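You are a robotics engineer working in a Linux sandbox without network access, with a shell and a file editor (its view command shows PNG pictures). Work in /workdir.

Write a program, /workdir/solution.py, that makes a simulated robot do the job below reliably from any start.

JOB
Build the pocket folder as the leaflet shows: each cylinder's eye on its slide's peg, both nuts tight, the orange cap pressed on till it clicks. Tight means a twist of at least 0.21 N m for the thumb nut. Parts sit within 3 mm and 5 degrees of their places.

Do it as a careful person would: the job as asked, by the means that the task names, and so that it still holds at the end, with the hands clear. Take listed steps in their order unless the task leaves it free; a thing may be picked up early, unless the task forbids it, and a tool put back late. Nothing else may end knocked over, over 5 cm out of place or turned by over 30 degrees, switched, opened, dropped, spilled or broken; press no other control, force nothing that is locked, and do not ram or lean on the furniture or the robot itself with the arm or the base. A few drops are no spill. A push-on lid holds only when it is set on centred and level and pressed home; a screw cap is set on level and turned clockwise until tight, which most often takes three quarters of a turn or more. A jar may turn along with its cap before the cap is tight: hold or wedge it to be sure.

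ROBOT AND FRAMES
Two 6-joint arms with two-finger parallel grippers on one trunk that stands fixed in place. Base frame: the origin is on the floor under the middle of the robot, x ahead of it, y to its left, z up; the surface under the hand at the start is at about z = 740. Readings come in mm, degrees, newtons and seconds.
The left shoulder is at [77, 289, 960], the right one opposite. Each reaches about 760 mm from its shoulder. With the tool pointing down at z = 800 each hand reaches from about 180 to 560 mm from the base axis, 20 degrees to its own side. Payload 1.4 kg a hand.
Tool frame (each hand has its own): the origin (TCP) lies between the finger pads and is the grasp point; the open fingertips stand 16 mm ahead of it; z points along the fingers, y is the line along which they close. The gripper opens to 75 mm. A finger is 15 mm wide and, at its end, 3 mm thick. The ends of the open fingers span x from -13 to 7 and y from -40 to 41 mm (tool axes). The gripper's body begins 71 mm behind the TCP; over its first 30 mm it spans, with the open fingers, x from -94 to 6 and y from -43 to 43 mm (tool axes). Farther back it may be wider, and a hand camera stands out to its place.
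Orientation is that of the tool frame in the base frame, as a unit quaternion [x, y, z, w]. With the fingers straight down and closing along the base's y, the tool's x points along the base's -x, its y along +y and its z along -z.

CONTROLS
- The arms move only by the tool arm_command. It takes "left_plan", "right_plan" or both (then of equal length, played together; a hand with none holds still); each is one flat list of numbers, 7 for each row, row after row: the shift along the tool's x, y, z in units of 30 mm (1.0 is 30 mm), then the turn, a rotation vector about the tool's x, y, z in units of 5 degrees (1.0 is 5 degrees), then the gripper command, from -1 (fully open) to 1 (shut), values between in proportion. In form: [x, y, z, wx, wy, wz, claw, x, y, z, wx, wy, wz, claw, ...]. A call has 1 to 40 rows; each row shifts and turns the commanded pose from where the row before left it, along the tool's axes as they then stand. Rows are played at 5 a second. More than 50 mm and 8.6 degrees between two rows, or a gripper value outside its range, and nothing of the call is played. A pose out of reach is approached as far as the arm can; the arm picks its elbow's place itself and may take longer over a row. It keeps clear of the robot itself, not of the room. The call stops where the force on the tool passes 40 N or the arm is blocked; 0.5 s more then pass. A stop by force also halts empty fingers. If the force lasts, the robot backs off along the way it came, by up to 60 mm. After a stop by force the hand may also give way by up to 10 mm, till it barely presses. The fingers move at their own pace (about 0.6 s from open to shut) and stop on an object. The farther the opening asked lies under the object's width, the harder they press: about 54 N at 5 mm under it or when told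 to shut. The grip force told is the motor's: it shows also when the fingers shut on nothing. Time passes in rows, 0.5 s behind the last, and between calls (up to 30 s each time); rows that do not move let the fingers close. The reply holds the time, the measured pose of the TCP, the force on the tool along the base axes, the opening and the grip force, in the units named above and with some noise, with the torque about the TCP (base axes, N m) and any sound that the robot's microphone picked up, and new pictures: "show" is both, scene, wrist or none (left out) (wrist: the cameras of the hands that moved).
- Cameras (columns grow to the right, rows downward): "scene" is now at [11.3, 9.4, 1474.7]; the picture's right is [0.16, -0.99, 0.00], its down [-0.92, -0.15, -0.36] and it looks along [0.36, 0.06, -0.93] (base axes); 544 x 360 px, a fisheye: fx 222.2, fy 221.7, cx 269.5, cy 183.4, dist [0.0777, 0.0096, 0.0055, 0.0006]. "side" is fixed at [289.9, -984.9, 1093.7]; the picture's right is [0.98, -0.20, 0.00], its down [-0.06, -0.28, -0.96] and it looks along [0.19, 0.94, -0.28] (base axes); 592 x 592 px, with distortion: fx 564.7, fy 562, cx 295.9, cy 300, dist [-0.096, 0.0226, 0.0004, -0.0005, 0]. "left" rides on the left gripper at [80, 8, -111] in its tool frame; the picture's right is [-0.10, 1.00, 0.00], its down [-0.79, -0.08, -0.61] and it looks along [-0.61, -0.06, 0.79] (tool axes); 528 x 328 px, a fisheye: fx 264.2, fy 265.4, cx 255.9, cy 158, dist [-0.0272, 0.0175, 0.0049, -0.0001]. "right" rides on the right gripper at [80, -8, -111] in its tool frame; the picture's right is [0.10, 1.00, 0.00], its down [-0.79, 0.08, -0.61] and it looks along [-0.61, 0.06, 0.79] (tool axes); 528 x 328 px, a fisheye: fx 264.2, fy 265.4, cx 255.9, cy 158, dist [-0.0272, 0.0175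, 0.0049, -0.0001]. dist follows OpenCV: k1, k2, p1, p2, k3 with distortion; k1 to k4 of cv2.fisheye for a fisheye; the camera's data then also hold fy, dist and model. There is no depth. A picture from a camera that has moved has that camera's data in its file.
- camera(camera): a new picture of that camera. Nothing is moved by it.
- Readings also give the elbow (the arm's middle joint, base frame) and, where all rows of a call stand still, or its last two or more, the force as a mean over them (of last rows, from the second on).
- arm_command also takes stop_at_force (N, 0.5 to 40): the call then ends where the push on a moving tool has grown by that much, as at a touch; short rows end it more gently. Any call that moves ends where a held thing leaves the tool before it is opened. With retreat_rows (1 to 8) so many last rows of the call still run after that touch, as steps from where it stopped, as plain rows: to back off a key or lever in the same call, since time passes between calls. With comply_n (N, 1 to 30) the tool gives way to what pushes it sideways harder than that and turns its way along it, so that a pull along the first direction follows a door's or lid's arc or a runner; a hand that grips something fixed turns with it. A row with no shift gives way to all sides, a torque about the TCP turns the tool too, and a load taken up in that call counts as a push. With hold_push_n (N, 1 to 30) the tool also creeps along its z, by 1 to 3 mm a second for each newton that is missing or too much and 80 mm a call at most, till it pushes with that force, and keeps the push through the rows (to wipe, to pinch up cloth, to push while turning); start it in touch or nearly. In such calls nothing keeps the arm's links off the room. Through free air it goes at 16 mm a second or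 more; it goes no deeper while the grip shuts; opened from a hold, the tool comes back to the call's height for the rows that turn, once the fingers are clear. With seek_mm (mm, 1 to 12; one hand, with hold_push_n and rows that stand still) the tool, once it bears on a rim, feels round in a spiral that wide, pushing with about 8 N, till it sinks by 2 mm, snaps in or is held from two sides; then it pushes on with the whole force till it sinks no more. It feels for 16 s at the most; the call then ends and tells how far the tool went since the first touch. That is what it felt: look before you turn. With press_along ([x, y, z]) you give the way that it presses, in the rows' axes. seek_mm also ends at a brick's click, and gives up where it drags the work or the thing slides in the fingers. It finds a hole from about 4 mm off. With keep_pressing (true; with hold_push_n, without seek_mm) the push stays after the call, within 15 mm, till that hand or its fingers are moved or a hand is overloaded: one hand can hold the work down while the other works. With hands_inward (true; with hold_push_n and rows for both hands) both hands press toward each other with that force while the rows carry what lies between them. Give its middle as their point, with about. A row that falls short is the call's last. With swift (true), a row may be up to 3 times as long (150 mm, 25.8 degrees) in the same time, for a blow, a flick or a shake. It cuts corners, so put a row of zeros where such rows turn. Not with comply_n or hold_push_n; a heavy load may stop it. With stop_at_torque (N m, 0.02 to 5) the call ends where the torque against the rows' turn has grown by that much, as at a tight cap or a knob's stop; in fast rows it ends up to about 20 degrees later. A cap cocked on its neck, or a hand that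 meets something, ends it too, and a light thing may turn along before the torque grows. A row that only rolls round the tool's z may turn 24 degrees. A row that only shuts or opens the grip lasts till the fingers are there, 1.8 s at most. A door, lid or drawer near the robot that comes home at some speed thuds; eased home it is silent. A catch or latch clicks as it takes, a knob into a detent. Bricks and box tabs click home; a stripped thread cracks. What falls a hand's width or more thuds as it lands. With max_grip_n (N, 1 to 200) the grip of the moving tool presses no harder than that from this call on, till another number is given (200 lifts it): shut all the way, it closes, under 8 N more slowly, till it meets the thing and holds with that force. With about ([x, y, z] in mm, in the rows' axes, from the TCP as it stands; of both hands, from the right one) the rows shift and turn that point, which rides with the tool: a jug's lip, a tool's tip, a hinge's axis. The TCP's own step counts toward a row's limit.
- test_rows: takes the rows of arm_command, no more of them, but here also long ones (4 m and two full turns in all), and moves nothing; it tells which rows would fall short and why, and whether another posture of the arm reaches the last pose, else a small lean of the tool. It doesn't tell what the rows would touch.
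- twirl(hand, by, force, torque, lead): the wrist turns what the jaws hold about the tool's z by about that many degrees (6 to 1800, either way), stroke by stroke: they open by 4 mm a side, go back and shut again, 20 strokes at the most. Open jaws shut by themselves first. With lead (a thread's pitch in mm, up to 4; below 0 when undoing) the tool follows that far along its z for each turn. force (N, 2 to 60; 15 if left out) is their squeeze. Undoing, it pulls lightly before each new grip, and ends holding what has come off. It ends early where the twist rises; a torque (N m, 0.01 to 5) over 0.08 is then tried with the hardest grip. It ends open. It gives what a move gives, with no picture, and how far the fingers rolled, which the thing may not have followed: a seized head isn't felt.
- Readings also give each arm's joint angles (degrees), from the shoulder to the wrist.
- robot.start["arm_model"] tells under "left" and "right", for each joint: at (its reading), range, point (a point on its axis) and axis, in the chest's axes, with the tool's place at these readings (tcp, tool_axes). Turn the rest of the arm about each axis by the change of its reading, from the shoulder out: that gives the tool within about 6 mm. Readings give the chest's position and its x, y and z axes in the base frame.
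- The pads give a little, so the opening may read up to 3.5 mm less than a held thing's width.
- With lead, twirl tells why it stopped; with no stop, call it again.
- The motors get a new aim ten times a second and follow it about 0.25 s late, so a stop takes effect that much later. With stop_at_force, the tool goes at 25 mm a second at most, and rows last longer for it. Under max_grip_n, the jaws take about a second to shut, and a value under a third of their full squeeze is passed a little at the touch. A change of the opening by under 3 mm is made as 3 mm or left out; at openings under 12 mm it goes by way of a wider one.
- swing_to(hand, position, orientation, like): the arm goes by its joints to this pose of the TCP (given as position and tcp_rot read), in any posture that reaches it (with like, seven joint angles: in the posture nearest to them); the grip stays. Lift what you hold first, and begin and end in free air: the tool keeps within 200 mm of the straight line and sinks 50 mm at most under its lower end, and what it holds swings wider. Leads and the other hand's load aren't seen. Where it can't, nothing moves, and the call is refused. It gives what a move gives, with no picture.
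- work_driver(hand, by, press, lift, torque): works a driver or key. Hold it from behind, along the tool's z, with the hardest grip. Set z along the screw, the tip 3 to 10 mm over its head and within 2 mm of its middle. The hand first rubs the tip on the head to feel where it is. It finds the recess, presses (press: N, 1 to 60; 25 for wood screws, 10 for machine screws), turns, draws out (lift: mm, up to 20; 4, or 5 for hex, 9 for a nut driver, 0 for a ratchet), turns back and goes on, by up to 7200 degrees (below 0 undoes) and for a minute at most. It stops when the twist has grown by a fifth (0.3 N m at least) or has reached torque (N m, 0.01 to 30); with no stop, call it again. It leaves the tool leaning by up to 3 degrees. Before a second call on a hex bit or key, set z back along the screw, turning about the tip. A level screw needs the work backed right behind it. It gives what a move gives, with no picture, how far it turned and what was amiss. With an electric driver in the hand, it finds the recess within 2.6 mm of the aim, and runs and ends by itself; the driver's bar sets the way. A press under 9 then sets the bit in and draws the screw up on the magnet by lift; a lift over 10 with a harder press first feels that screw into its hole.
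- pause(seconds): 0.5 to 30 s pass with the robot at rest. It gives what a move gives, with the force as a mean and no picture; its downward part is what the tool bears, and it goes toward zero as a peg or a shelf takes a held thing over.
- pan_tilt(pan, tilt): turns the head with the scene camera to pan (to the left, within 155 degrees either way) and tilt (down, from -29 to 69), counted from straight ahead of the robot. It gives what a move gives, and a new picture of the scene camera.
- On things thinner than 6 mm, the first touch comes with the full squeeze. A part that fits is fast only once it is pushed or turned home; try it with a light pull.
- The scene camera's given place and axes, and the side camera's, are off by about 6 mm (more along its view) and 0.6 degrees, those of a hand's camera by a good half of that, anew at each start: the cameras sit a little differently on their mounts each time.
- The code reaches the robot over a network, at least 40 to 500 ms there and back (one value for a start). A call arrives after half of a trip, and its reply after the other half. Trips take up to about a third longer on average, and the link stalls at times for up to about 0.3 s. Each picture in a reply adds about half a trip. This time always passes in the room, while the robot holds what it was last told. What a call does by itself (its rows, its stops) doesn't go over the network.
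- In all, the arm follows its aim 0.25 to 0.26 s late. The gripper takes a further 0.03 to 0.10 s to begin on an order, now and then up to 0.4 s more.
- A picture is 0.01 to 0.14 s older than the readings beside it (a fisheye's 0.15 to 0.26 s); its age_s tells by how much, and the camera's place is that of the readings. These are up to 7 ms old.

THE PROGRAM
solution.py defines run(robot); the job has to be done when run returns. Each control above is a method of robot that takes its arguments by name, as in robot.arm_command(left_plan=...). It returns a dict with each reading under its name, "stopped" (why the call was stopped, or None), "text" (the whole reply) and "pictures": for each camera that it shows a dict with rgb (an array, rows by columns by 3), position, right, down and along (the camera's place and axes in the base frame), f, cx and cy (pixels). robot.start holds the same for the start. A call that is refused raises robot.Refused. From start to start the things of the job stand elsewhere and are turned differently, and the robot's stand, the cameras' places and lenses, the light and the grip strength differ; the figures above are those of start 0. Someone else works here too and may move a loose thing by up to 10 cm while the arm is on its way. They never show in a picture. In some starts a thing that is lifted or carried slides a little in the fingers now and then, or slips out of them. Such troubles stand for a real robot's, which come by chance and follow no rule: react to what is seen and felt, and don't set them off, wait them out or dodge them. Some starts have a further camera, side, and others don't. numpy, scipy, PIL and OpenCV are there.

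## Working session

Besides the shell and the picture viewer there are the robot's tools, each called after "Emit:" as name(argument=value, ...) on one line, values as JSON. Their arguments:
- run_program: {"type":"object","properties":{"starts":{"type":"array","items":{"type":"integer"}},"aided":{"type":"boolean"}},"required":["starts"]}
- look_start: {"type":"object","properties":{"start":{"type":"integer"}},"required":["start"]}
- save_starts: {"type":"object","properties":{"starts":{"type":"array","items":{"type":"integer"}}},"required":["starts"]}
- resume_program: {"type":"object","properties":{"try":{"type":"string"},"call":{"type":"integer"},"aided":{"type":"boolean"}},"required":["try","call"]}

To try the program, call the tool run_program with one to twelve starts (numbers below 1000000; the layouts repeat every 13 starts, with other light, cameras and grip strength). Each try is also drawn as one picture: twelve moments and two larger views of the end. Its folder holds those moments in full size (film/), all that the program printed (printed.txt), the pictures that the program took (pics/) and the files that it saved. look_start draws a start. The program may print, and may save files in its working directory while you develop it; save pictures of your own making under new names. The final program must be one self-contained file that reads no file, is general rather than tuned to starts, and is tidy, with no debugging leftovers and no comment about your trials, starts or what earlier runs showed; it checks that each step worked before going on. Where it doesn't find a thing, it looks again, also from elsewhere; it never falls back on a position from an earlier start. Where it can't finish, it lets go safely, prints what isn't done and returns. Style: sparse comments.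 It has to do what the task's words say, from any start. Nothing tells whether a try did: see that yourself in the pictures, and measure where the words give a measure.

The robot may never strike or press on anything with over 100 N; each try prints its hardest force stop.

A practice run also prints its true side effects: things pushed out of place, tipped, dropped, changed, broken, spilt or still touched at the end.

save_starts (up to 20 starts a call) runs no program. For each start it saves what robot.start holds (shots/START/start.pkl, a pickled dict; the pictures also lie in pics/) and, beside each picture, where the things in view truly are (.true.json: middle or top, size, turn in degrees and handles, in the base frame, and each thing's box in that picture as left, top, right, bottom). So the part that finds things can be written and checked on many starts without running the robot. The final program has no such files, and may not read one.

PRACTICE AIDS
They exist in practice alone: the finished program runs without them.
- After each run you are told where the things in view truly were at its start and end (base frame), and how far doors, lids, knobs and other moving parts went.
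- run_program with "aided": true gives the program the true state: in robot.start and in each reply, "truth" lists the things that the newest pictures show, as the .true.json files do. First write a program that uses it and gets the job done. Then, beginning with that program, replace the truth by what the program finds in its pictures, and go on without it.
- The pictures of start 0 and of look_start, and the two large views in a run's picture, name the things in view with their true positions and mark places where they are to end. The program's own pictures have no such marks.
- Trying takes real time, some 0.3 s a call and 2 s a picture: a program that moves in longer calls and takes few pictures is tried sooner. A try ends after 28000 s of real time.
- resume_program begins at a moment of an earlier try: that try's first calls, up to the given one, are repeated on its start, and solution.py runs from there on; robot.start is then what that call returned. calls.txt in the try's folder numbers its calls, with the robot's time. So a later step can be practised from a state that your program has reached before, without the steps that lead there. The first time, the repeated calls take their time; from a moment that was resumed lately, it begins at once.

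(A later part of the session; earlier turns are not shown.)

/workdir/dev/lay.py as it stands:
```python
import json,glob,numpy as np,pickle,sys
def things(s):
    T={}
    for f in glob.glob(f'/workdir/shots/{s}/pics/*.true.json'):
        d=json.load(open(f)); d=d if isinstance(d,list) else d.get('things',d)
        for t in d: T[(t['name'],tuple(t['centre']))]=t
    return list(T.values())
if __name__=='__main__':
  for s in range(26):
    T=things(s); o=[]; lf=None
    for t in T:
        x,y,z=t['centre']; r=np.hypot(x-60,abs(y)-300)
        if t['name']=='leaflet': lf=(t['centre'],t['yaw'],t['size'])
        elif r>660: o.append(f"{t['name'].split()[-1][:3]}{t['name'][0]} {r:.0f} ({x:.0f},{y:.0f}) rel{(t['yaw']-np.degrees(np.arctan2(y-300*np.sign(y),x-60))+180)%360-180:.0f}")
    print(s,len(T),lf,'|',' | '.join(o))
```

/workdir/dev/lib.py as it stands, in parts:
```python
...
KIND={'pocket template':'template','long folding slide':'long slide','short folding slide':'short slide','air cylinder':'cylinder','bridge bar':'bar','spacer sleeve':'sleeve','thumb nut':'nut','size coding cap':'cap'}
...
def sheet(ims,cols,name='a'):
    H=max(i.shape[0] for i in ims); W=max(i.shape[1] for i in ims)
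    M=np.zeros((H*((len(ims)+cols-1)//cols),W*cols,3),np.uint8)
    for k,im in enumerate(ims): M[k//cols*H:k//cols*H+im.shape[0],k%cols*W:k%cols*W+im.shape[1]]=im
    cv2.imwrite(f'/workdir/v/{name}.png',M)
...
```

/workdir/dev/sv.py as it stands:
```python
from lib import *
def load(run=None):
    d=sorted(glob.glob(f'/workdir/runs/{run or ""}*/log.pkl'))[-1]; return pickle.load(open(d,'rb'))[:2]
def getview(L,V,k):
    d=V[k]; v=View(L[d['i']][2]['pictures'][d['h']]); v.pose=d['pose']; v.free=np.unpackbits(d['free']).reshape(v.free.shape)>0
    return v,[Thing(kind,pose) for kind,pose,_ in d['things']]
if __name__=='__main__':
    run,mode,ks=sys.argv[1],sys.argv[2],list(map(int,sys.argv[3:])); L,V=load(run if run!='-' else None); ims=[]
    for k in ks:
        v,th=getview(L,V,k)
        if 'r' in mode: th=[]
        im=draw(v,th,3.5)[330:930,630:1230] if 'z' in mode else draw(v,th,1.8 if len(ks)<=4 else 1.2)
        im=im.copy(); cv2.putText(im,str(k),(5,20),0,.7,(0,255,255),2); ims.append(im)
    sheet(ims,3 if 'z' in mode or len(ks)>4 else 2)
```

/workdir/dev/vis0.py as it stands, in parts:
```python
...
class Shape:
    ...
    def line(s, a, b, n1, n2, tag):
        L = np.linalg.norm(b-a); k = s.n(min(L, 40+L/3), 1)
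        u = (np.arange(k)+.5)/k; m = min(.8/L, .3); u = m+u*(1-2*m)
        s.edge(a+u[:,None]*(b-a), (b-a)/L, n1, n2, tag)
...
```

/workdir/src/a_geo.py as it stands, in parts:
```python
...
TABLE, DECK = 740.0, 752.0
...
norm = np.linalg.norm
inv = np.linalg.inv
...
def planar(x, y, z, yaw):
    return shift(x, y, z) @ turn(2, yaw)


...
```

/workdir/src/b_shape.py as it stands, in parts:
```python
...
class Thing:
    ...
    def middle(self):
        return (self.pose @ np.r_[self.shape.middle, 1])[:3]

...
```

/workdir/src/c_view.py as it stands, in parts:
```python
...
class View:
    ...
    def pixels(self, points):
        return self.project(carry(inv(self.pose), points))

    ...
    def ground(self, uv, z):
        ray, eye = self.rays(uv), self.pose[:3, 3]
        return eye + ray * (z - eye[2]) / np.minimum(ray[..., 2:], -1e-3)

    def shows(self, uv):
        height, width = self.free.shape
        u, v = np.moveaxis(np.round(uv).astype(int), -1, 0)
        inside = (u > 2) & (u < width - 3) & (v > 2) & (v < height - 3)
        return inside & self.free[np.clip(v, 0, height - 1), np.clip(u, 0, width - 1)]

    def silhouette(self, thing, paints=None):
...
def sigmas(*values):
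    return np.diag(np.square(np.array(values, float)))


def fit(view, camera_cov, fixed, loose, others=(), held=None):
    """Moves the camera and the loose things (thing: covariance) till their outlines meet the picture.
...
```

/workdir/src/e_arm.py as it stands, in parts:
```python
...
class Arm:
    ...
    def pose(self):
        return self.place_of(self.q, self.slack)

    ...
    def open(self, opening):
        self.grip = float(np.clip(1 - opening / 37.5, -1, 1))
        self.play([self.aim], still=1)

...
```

View /workdir/v/a.png

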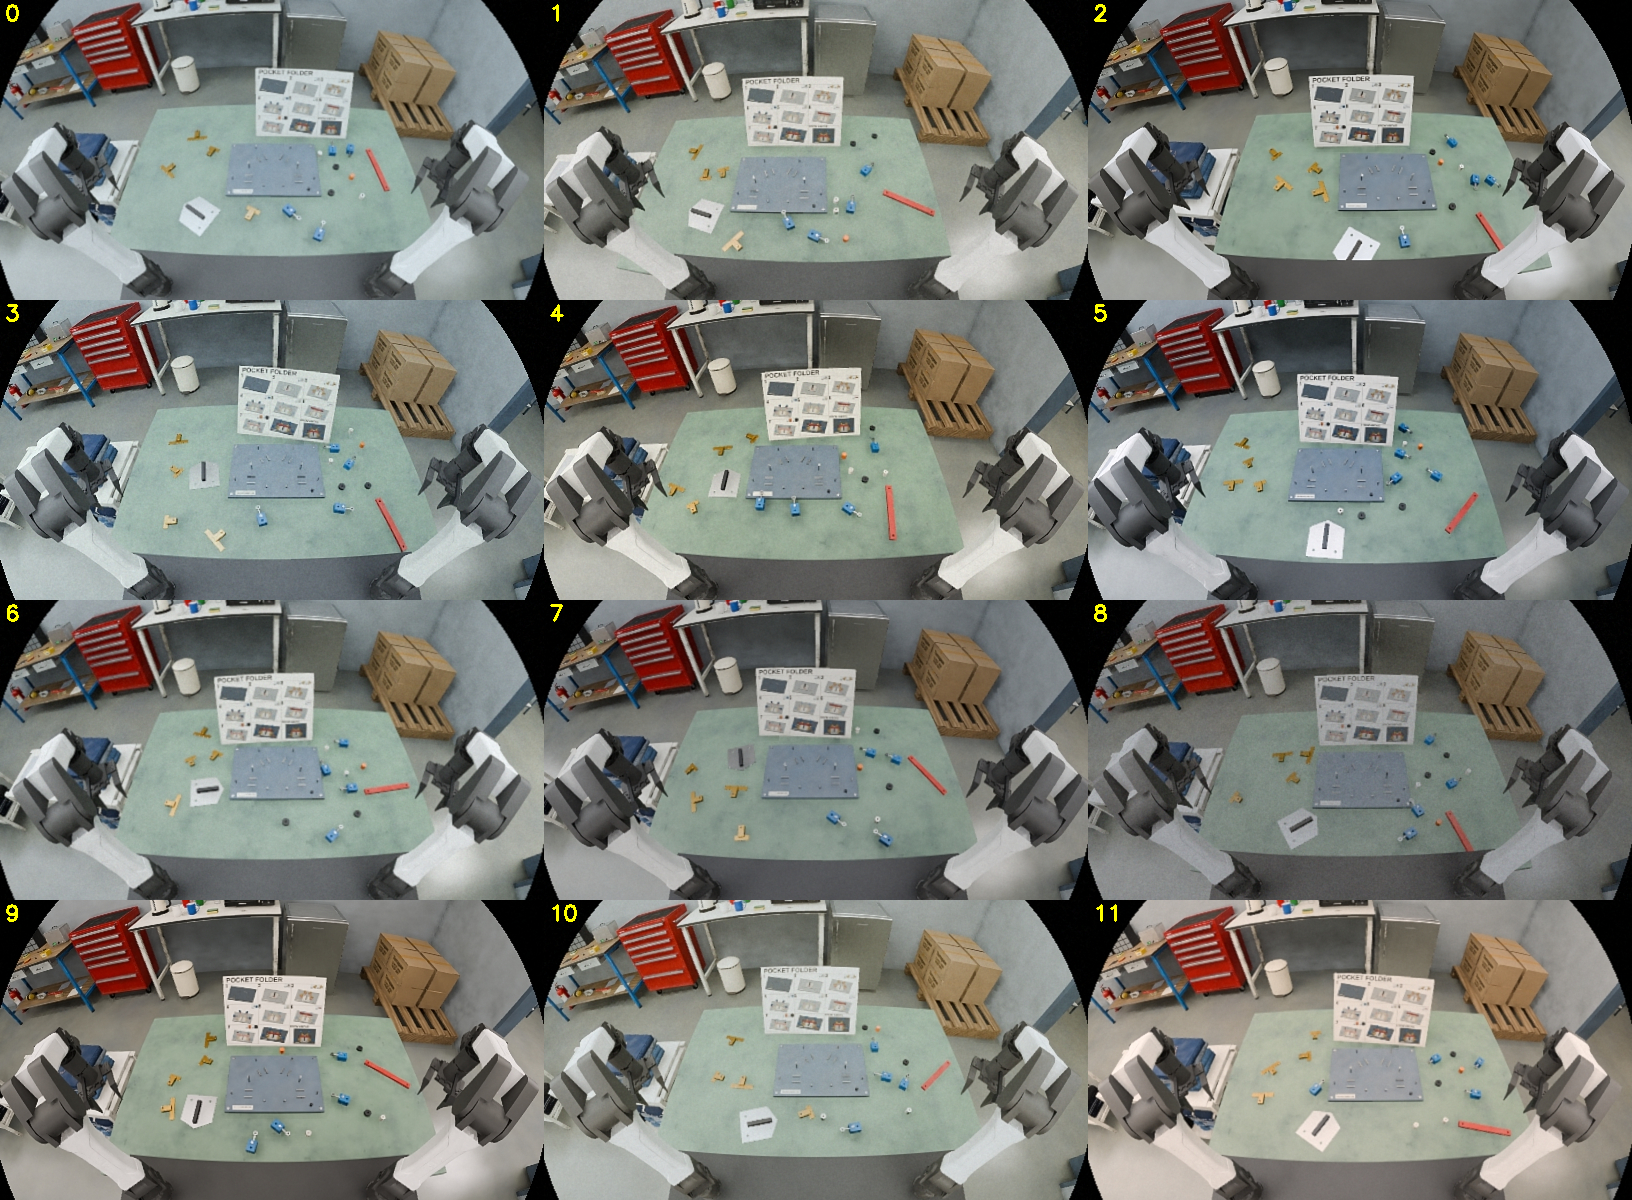

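```bash
cd /workdir/dev && python3 sv.py 013_start8 r 0 1 2 3 4 5 6 7 8 9 10 11
```

```text
(no output)
```

View /workdir/v/a.png

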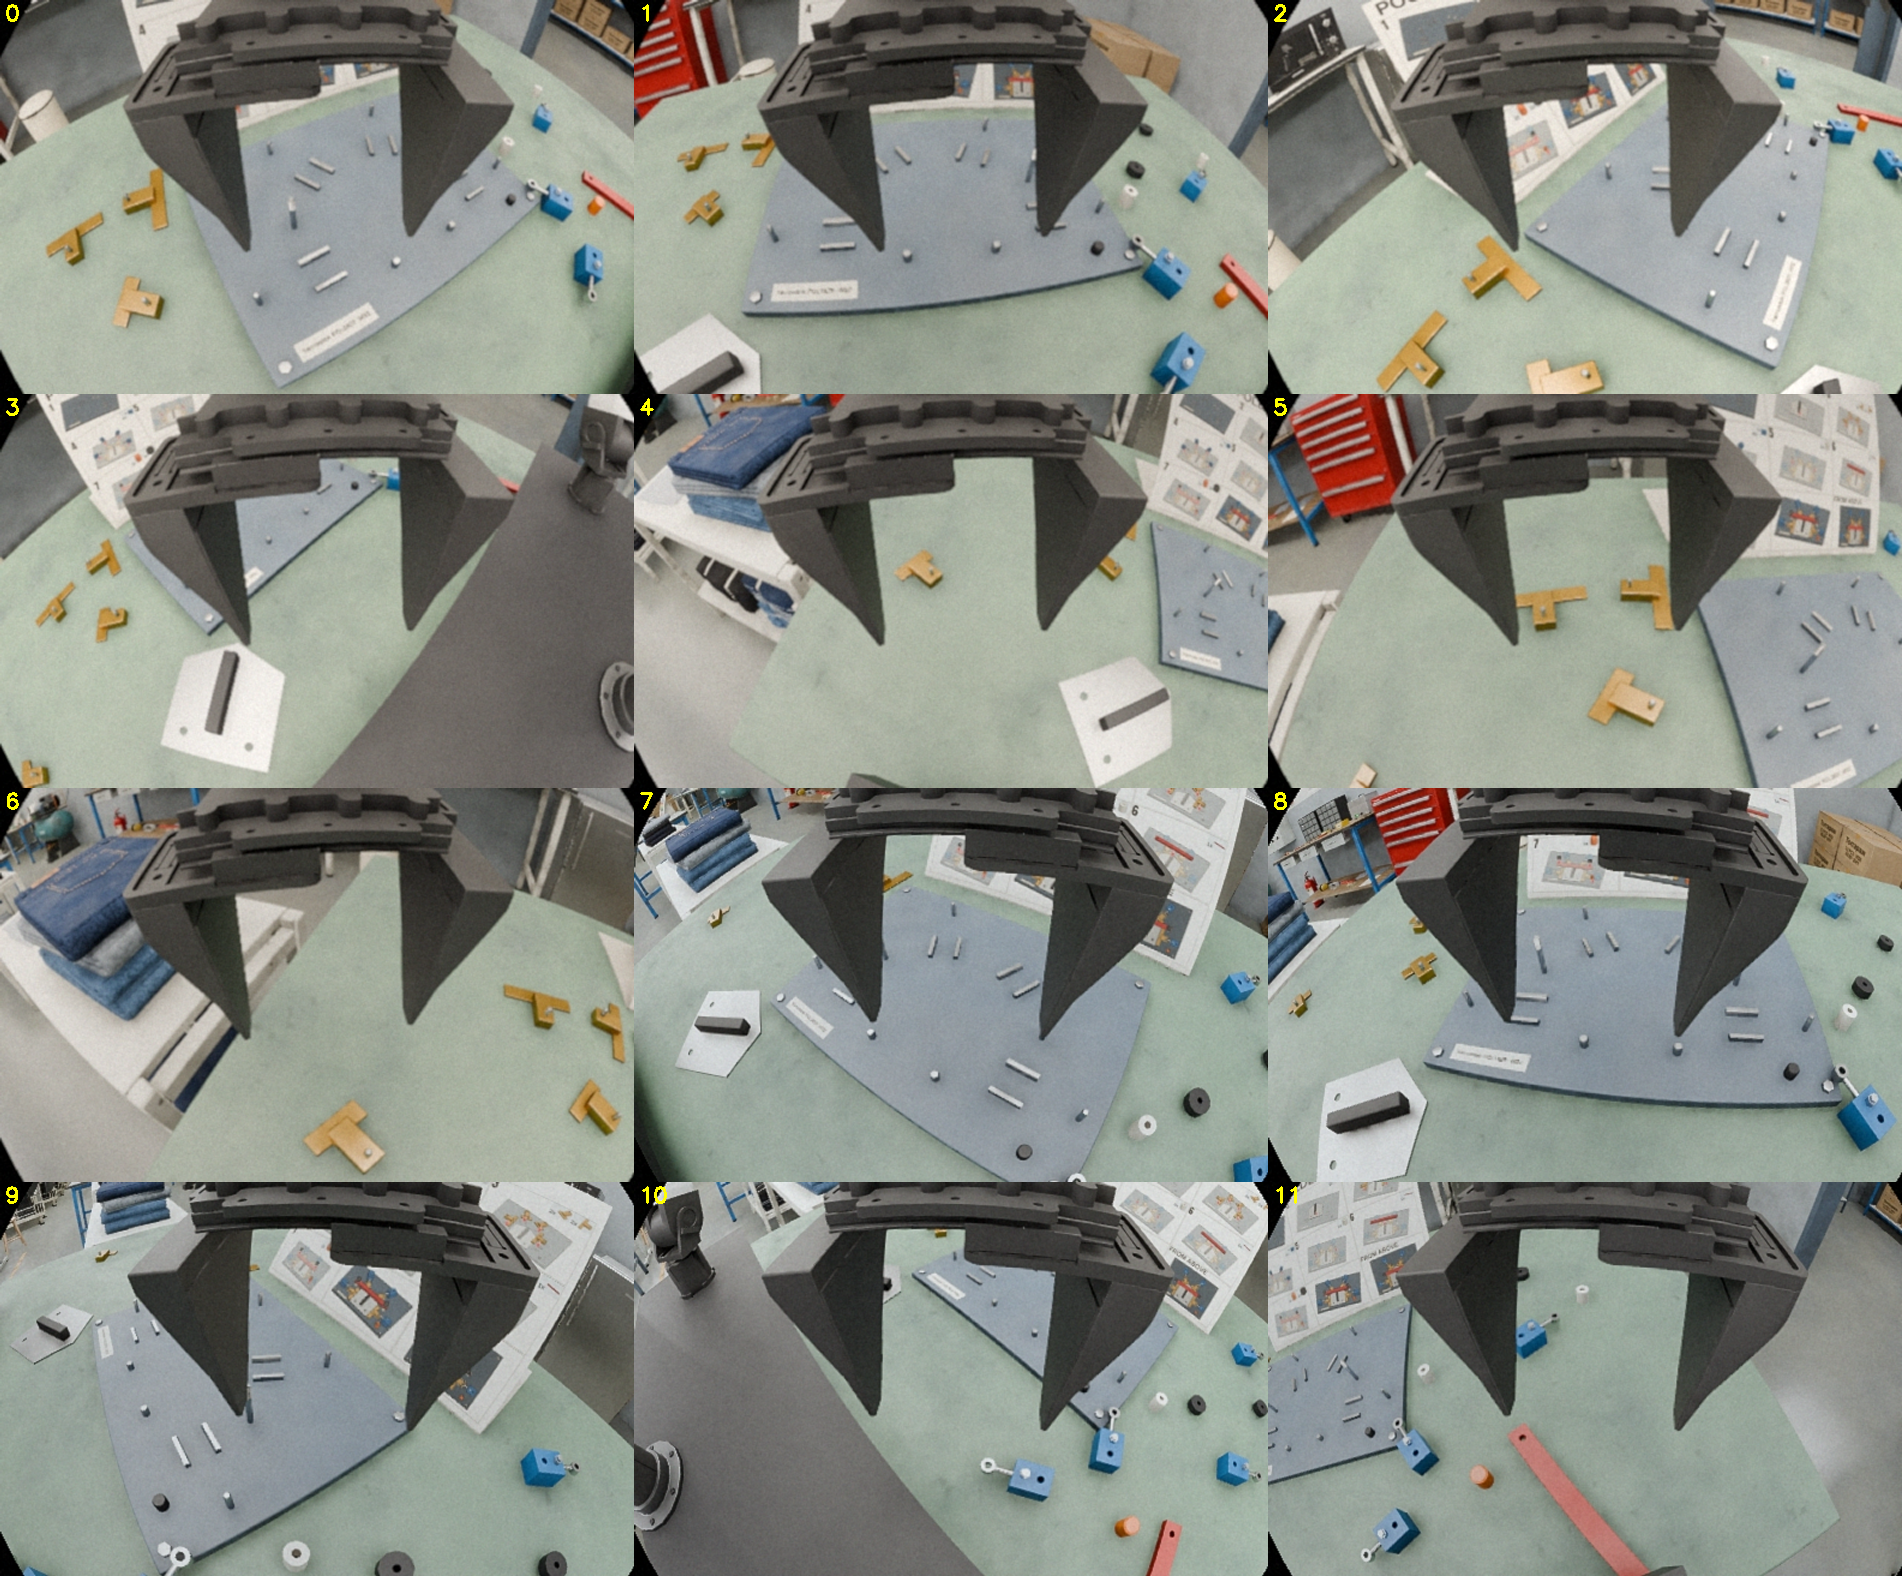

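```bash
cd /workdir/dev && cat > c1.py <<'E'
from sv import *
import lay, collections
S=collections.defaultdict(list); out={}
for s in [0,1,2,4,5,6,7,8,9,11]:
    L,V=load(f'013_start{s}/'[:-1]) if False else pickle.load(open(f'/workdir/runs/013_start{s}/log.pkl','rb'))
    T={}
    for n,k,r in L:
        for t in r.get('truth',[]): T[(t['name'],tuple(t['centre']))]=t
    for t in lay.things(s): T[(t['name'],tuple(t['centre']))]=t
    plate=V[0]['things'][0][1]
    P={0:(548,-20),1:(492,124),2:(504,-112),3:(554,-26),4:(554,90),5:(544,82),6:(540,-36),7:(554,18),8:(506,-12),9:(502,-22),10:(548,-8),11:(536,-82),12:(552,-16)}[s]
    off=plate@inv(planar(*P,DECK,0))
    for k in range(len(V)):
        v,th=getview(L,V,k)
        parts=[Thing(KIND[t['name']],off@planar(*t['centre'][:2],TABLE,t['yaw'])) for t in T.values() if t['name'] in KIND]
        uv=np.stack(np.meshgrid(np.arange(528),np.arange(328)),-1).astype(float); g=v.ground(uv,TABLE)
        ok=v.free&(g[...,0]>220)&(g[...,0]<700)&(abs(g[...,1])<600)&~v.silhouette(th[0])
        if ok.sum()<2000: continue
        tab=np.median(v.soft[ok],0)
        if k in(0,3,7,10): print(s,k,tab,tab/tab[1])
        near=[p for p in parts if v.shows(v.pixels(p.middle[None]))[0] and norm(p.middle-v.pose[:3,3])<520]
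        cov,sup=fit(v,sigmas(*[.01]*6),[],{p:sigmas(4,4,.01,.01,.01,2) for p in near},th)
        S['table'].append(v.soft[ok][::200]/tab)
        m=v.silhouette(th[0])&v.free
        if m.sum(): S['plate'].append(v.soft[m][::200]/tab)
        for p in near:
            if sup[p][0]<.6: continue
            for paint in set(p.shape.paints)-{''}:
                m=v.silhouette(p,(paint,))
                if paint=='white' and p.kind=='template': m&=~v.silhouette(p,('black',))
                m=cv2.erode((m&v.free).astype(np.uint8),np.ones((3,3)))>0
                if m.sum()>10: c=v.soft[m]/tab; S[p.kind.split()[-1]+' '+paint].append(c[np.random.permutation(len(c))[:60]])
pickle.dump({k:np.vstack(v) for k,v in S.items()},open('col.pkl','wb'))
E
time python3 c1.py
cat > c2.py <<'E'
from lib import *
S=pickle.load(open('col.pkl','rb')); ims=[]
for k,c in S.items():
    c=c*[.85,1,.88]; l=np.log(c+.03); a=l[:,0]-l[:,1]; b=l[:,1]-l[:,2]; v=c.max(1)
    print(k,len(c),'a',np.percentile(a,[2,10,50,90,98]),'b',np.percentile(b,[2,10,50,90,98]),'v',np.percentile(v,[2,10,50,90,98]))
    im=np.full((400,400,3),255,np.uint8); cv2.line(im,(200,0),(200,400),(0,0,0)); cv2.line(im,(0,200),(400,200),(0,0,0))
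    for x,y,cc in zip(a,b,c): cv2.circle(im,(int(200+x*140),int(200-y*140)),1,tuple(float(min(255,150*z)) for z in cc[::-1]),-1)
    cv2.putText(im,k,(5,20),0,.6,(0,0,0),1); ims.append(im)
sheet(ims,4)
E
python3 c2.py
```

```text
0 0 [155.58 168.91 156.2 ] [0.92 1.   0.92]
0 3 [172.39 186.42 172.53] [0.92 1.   0.93]
0 7 [148.12 163.55 151.44] [0.91 1.   0.93]
0 10 [135.83 150.69 138.89] [0.9  1.   0.92]
1 0 [147.66 161.26 147.  ] [0.92 1.   0.91]
1 3 [155.96 170.99 155.62] [0.91 1.   0.91]
1 7 [177.46 195.95 181.36] [0.91 1.   0.93]
1 10 [191.83 211.85 193.92] [0.91 1.   0.92]
2 0 [151.83 161.58 137.49] [0.94 1.   0.85]
2 3 [161.84 172.83 148.  ] [0.94 1.   0.86]
2 7 [167.72 185.17 160.2 ] [0.91 1.   0.87]
2 10 [154.98 171.44 148.88] [0.9  1.   0.87]
4 0 [135.54 153.54 141.  ] [0.88 1.   0.92]
4 3 [148.85 168.24 154.61] [0.88 1.   0.92]
4 7 [142.4  162.73 149.6 ] [0.88 1.   0.92]
4 10 [132.85 151.81 138.69] [0.88 1.   0.91]
5 0 [130.06 151.17 143.86] [0.86 1.   0.95]
5 3 [147.83 170.57 163.29] [0.87 1.   0.96]
5 7 [134.71 154.52 142.86] [0.87 1.   0.92]
5 10 [127.78 146.92 135.47] [0.87 1.   0.92]
6 0 [135.86 155.77 143.97] [0.87 1.   0.92]
6 3 [149.77 170.33 158.61] [0.88 1.   0.93]
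6 7 [148.78 153.57 137.6 ] [0.97 1.   0.9 ]
6 10 [144.61 149.42 133.33] [0.97 1.   0.89]
7 0 [180.29 196.85 189.41] [0.92 1.   0.96]
7 3 [171.95 188.7  181.04] [0.91 1.   0.96]
7 7 [161.45 177.48 166.52] [0.91 1.   0.94]
7 10 [153.7  169.18 158.97] [0.91 1.   0.94]
8 0 [173.62 182.1  165.17] [0.95 1.   0.91]
8 3 [181.23 189.53 172.49] [0.96 1.   0.91]
8 7 [156.23 170.44 159.29] [0.92 1.   0.93]
8 10 [159.21 173.16 162.26] [0.92 1.   0.94]
9 0 [110.36 123.89 110.02] [0.89 1.   0.89]
9 3 [109.26 122.53 108.28] [0.89 1.   0.88]
9 7 [120.09 135.69 123.45] [0.89 1.   0.91]
9 10 [124.93 140.63 127.12] [0.89 1.   0.9 ]
11 0 [180.09 192.56 183.05] [0.94 1.   0.95]
11 3 [185.45 197.97 187.75] [0.94 1.   0.95]
11 7 [196.28 211.84 200.67] [0.93 1.   0.95]
11 10 [181.91 197.42 185.75] [0.92 1.   0.94]
table 41938 a [-0.36 -0.18 -0.16 -0.1   0.12] b [-0.12  0.09  0.12  0.15  0.27] v [0.51 0.88 1.   1.08 1.22]
plate 14254 a [-0.26 -0.17 -0.14 -0.11 -0.06] b [-0.07 -0.05 -0.01  0.03  0.11] v [0.41 0.79 0.9  0.98 1.18]
cylinder blue 12240 a [-2.41 -2.13 -0.62 -0.28 -0.11] b [-0.4  -0.36 -0.23 -0.11  0.01] v [0.35 0.47 0.94 1.14 1.22]
slide brass 9420 a [-0.05  0.01  0.12  0.24  0.32] b [0.16 0.29 0.68 1.6  2.25] v [0.35 0.47 0.92 1.2  1.3 ]
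nut black 5580 a [-0.33 -0.25 -0.09 -0.05 -0.02] b [-0.01  0.01  0.06  0.19  0.25] v [0.09 0.15 0.42 0.56 0.67]
template white 2700 a [-0.11 -0.09 -0.06 -0.04 -0.02] b [0.02 0.04 0.05 0.07 0.09] v [0.76 0.92 1.17 1.32 1.39]
template black 2700 a [-0.12 -0.1  -0.07 -0.03  0.01] b [-0.05  0.    0.04  0.08  0.12] v [0.07 0.12 0.44 0.7  0.81]
sleeve white 6025 a [-0.1  -0.09 -0.06 -0.03 -0.  ] b [0.04 0.06 0.09 0.13 0.16] v [0.64 0.8  1.03 1.32 1.39]
cap orange 2573 a [0.12 0.23 0.49 0.69 0.74] b [0.17 0.25 0.9  2.42 2.66] v [0.63 0.75 1.   1.35 1.49]
bar red 1440 a [0.08 0.35 0.59 0.86 1.35] b [0.08 0.11 0.15 0.3  0.71] v [0.5  0.64 1.17 1.26 1.33]
real	0m17.720s
user	0m17.115s
sys	0m0.521s
```

View /workdir/v/a.png

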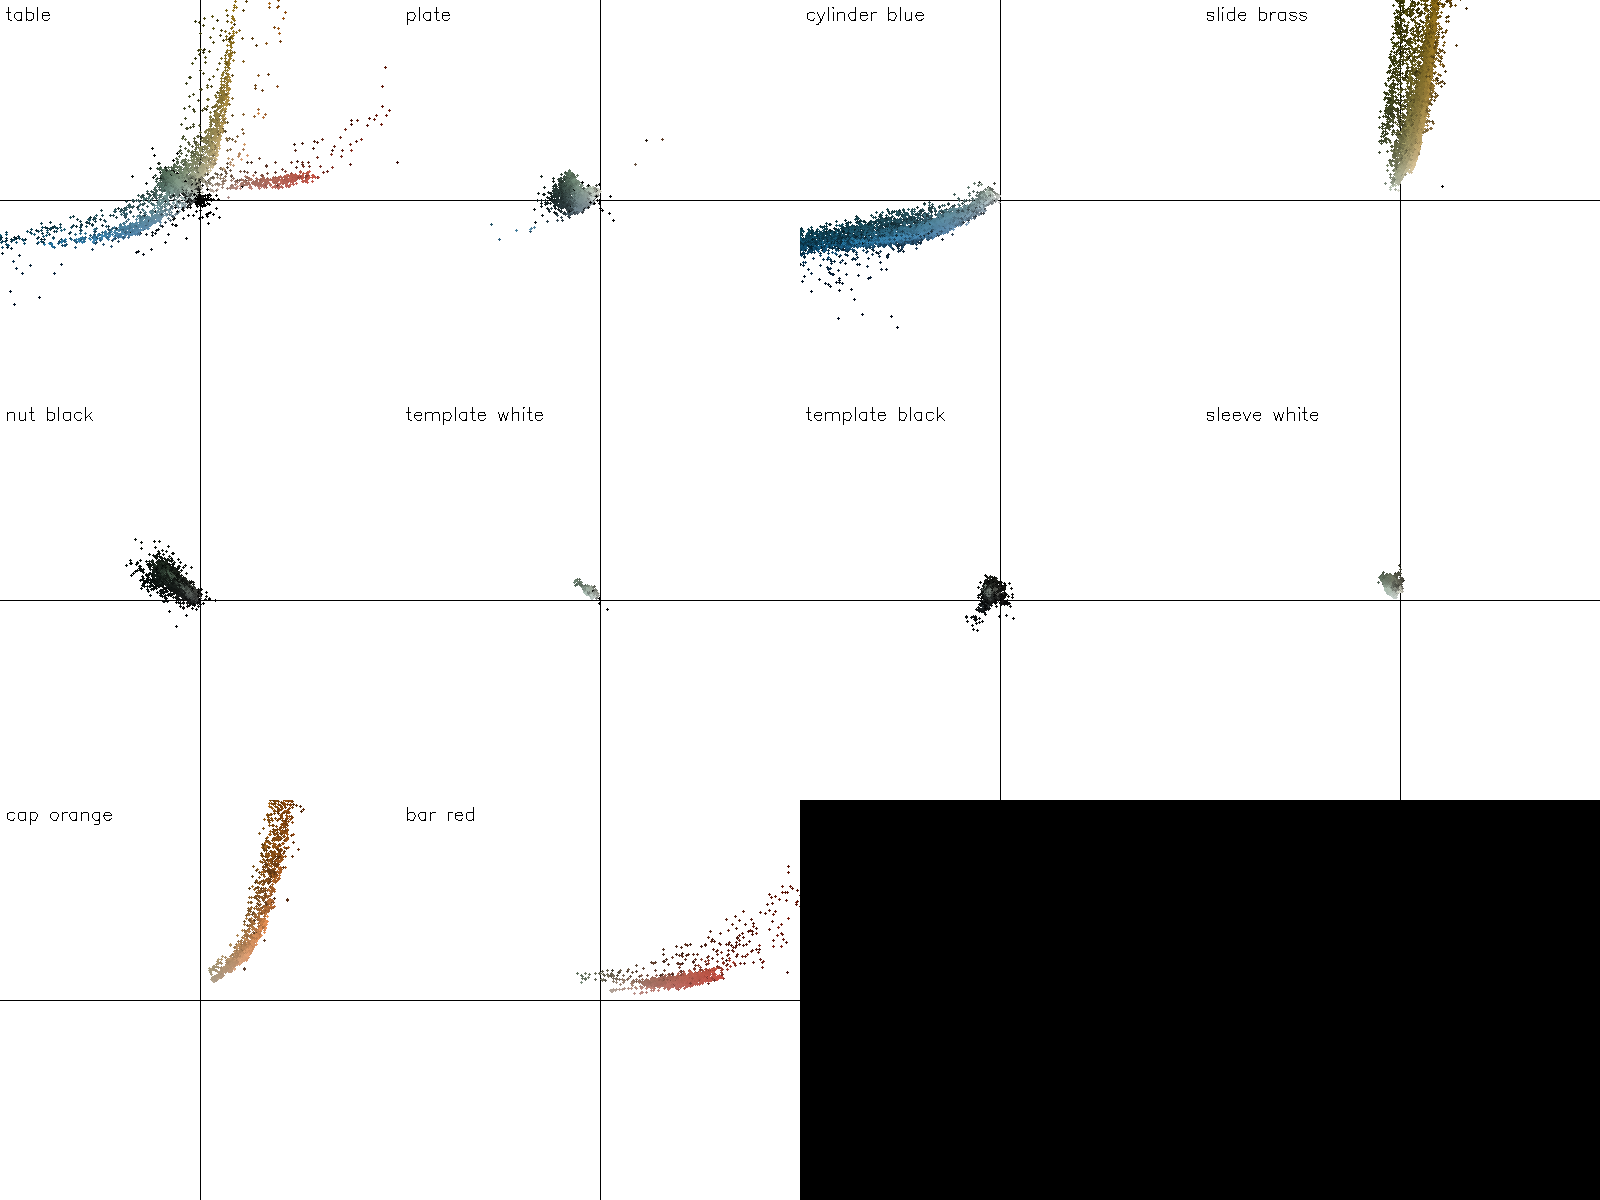

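```bash
cd /workdir/dev && python3 - <<'E'
import lay
for s in range(13):
    print(s,[(t['centre'],t['size'],t['yaw']) for t in lay.things(s) if t['name']=='leaflet'], set(t['name'] for t in lay.things(s))-{'pocket template','long folding slide','short folding slide','air cylinder','bridge bar','spacer sleeve','thumb nut','size coding cap'})
E
cat > h2.py <<'E'
from lib import *
ims=[]
for s in (0,2,5,9):
    p=pickle.load(open(f'/workdir/shots/{s}/start.pkl','rb'))['pictures']
    if 'side' in p: ims.append(cv2.resize(p['side']['rgb'][150:450,292:,::-1],None,fx=2,fy=2))
L,V=pickle.load(open(f'/workdir/runs/013_start9/log.pkl','rb'))
ims.append(cv2.resize(L[3][2]['pictures']['scene']['rgb'][60:220,190:380,::-1],None,fx=3.5,fy=3.5,interpolation=cv2.INTER_CUBIC))
sheet(ims,3)
E
python3 h2.py
```

```text
0 [] set()
1 [] set()
2 [] set()
3 [] set()
4 [] set()
5 [] set()
6 [] set()
7 [] set()
8 [] set()
9 [] set()
10 [] set()
11 [] set()
12 [] set()
```

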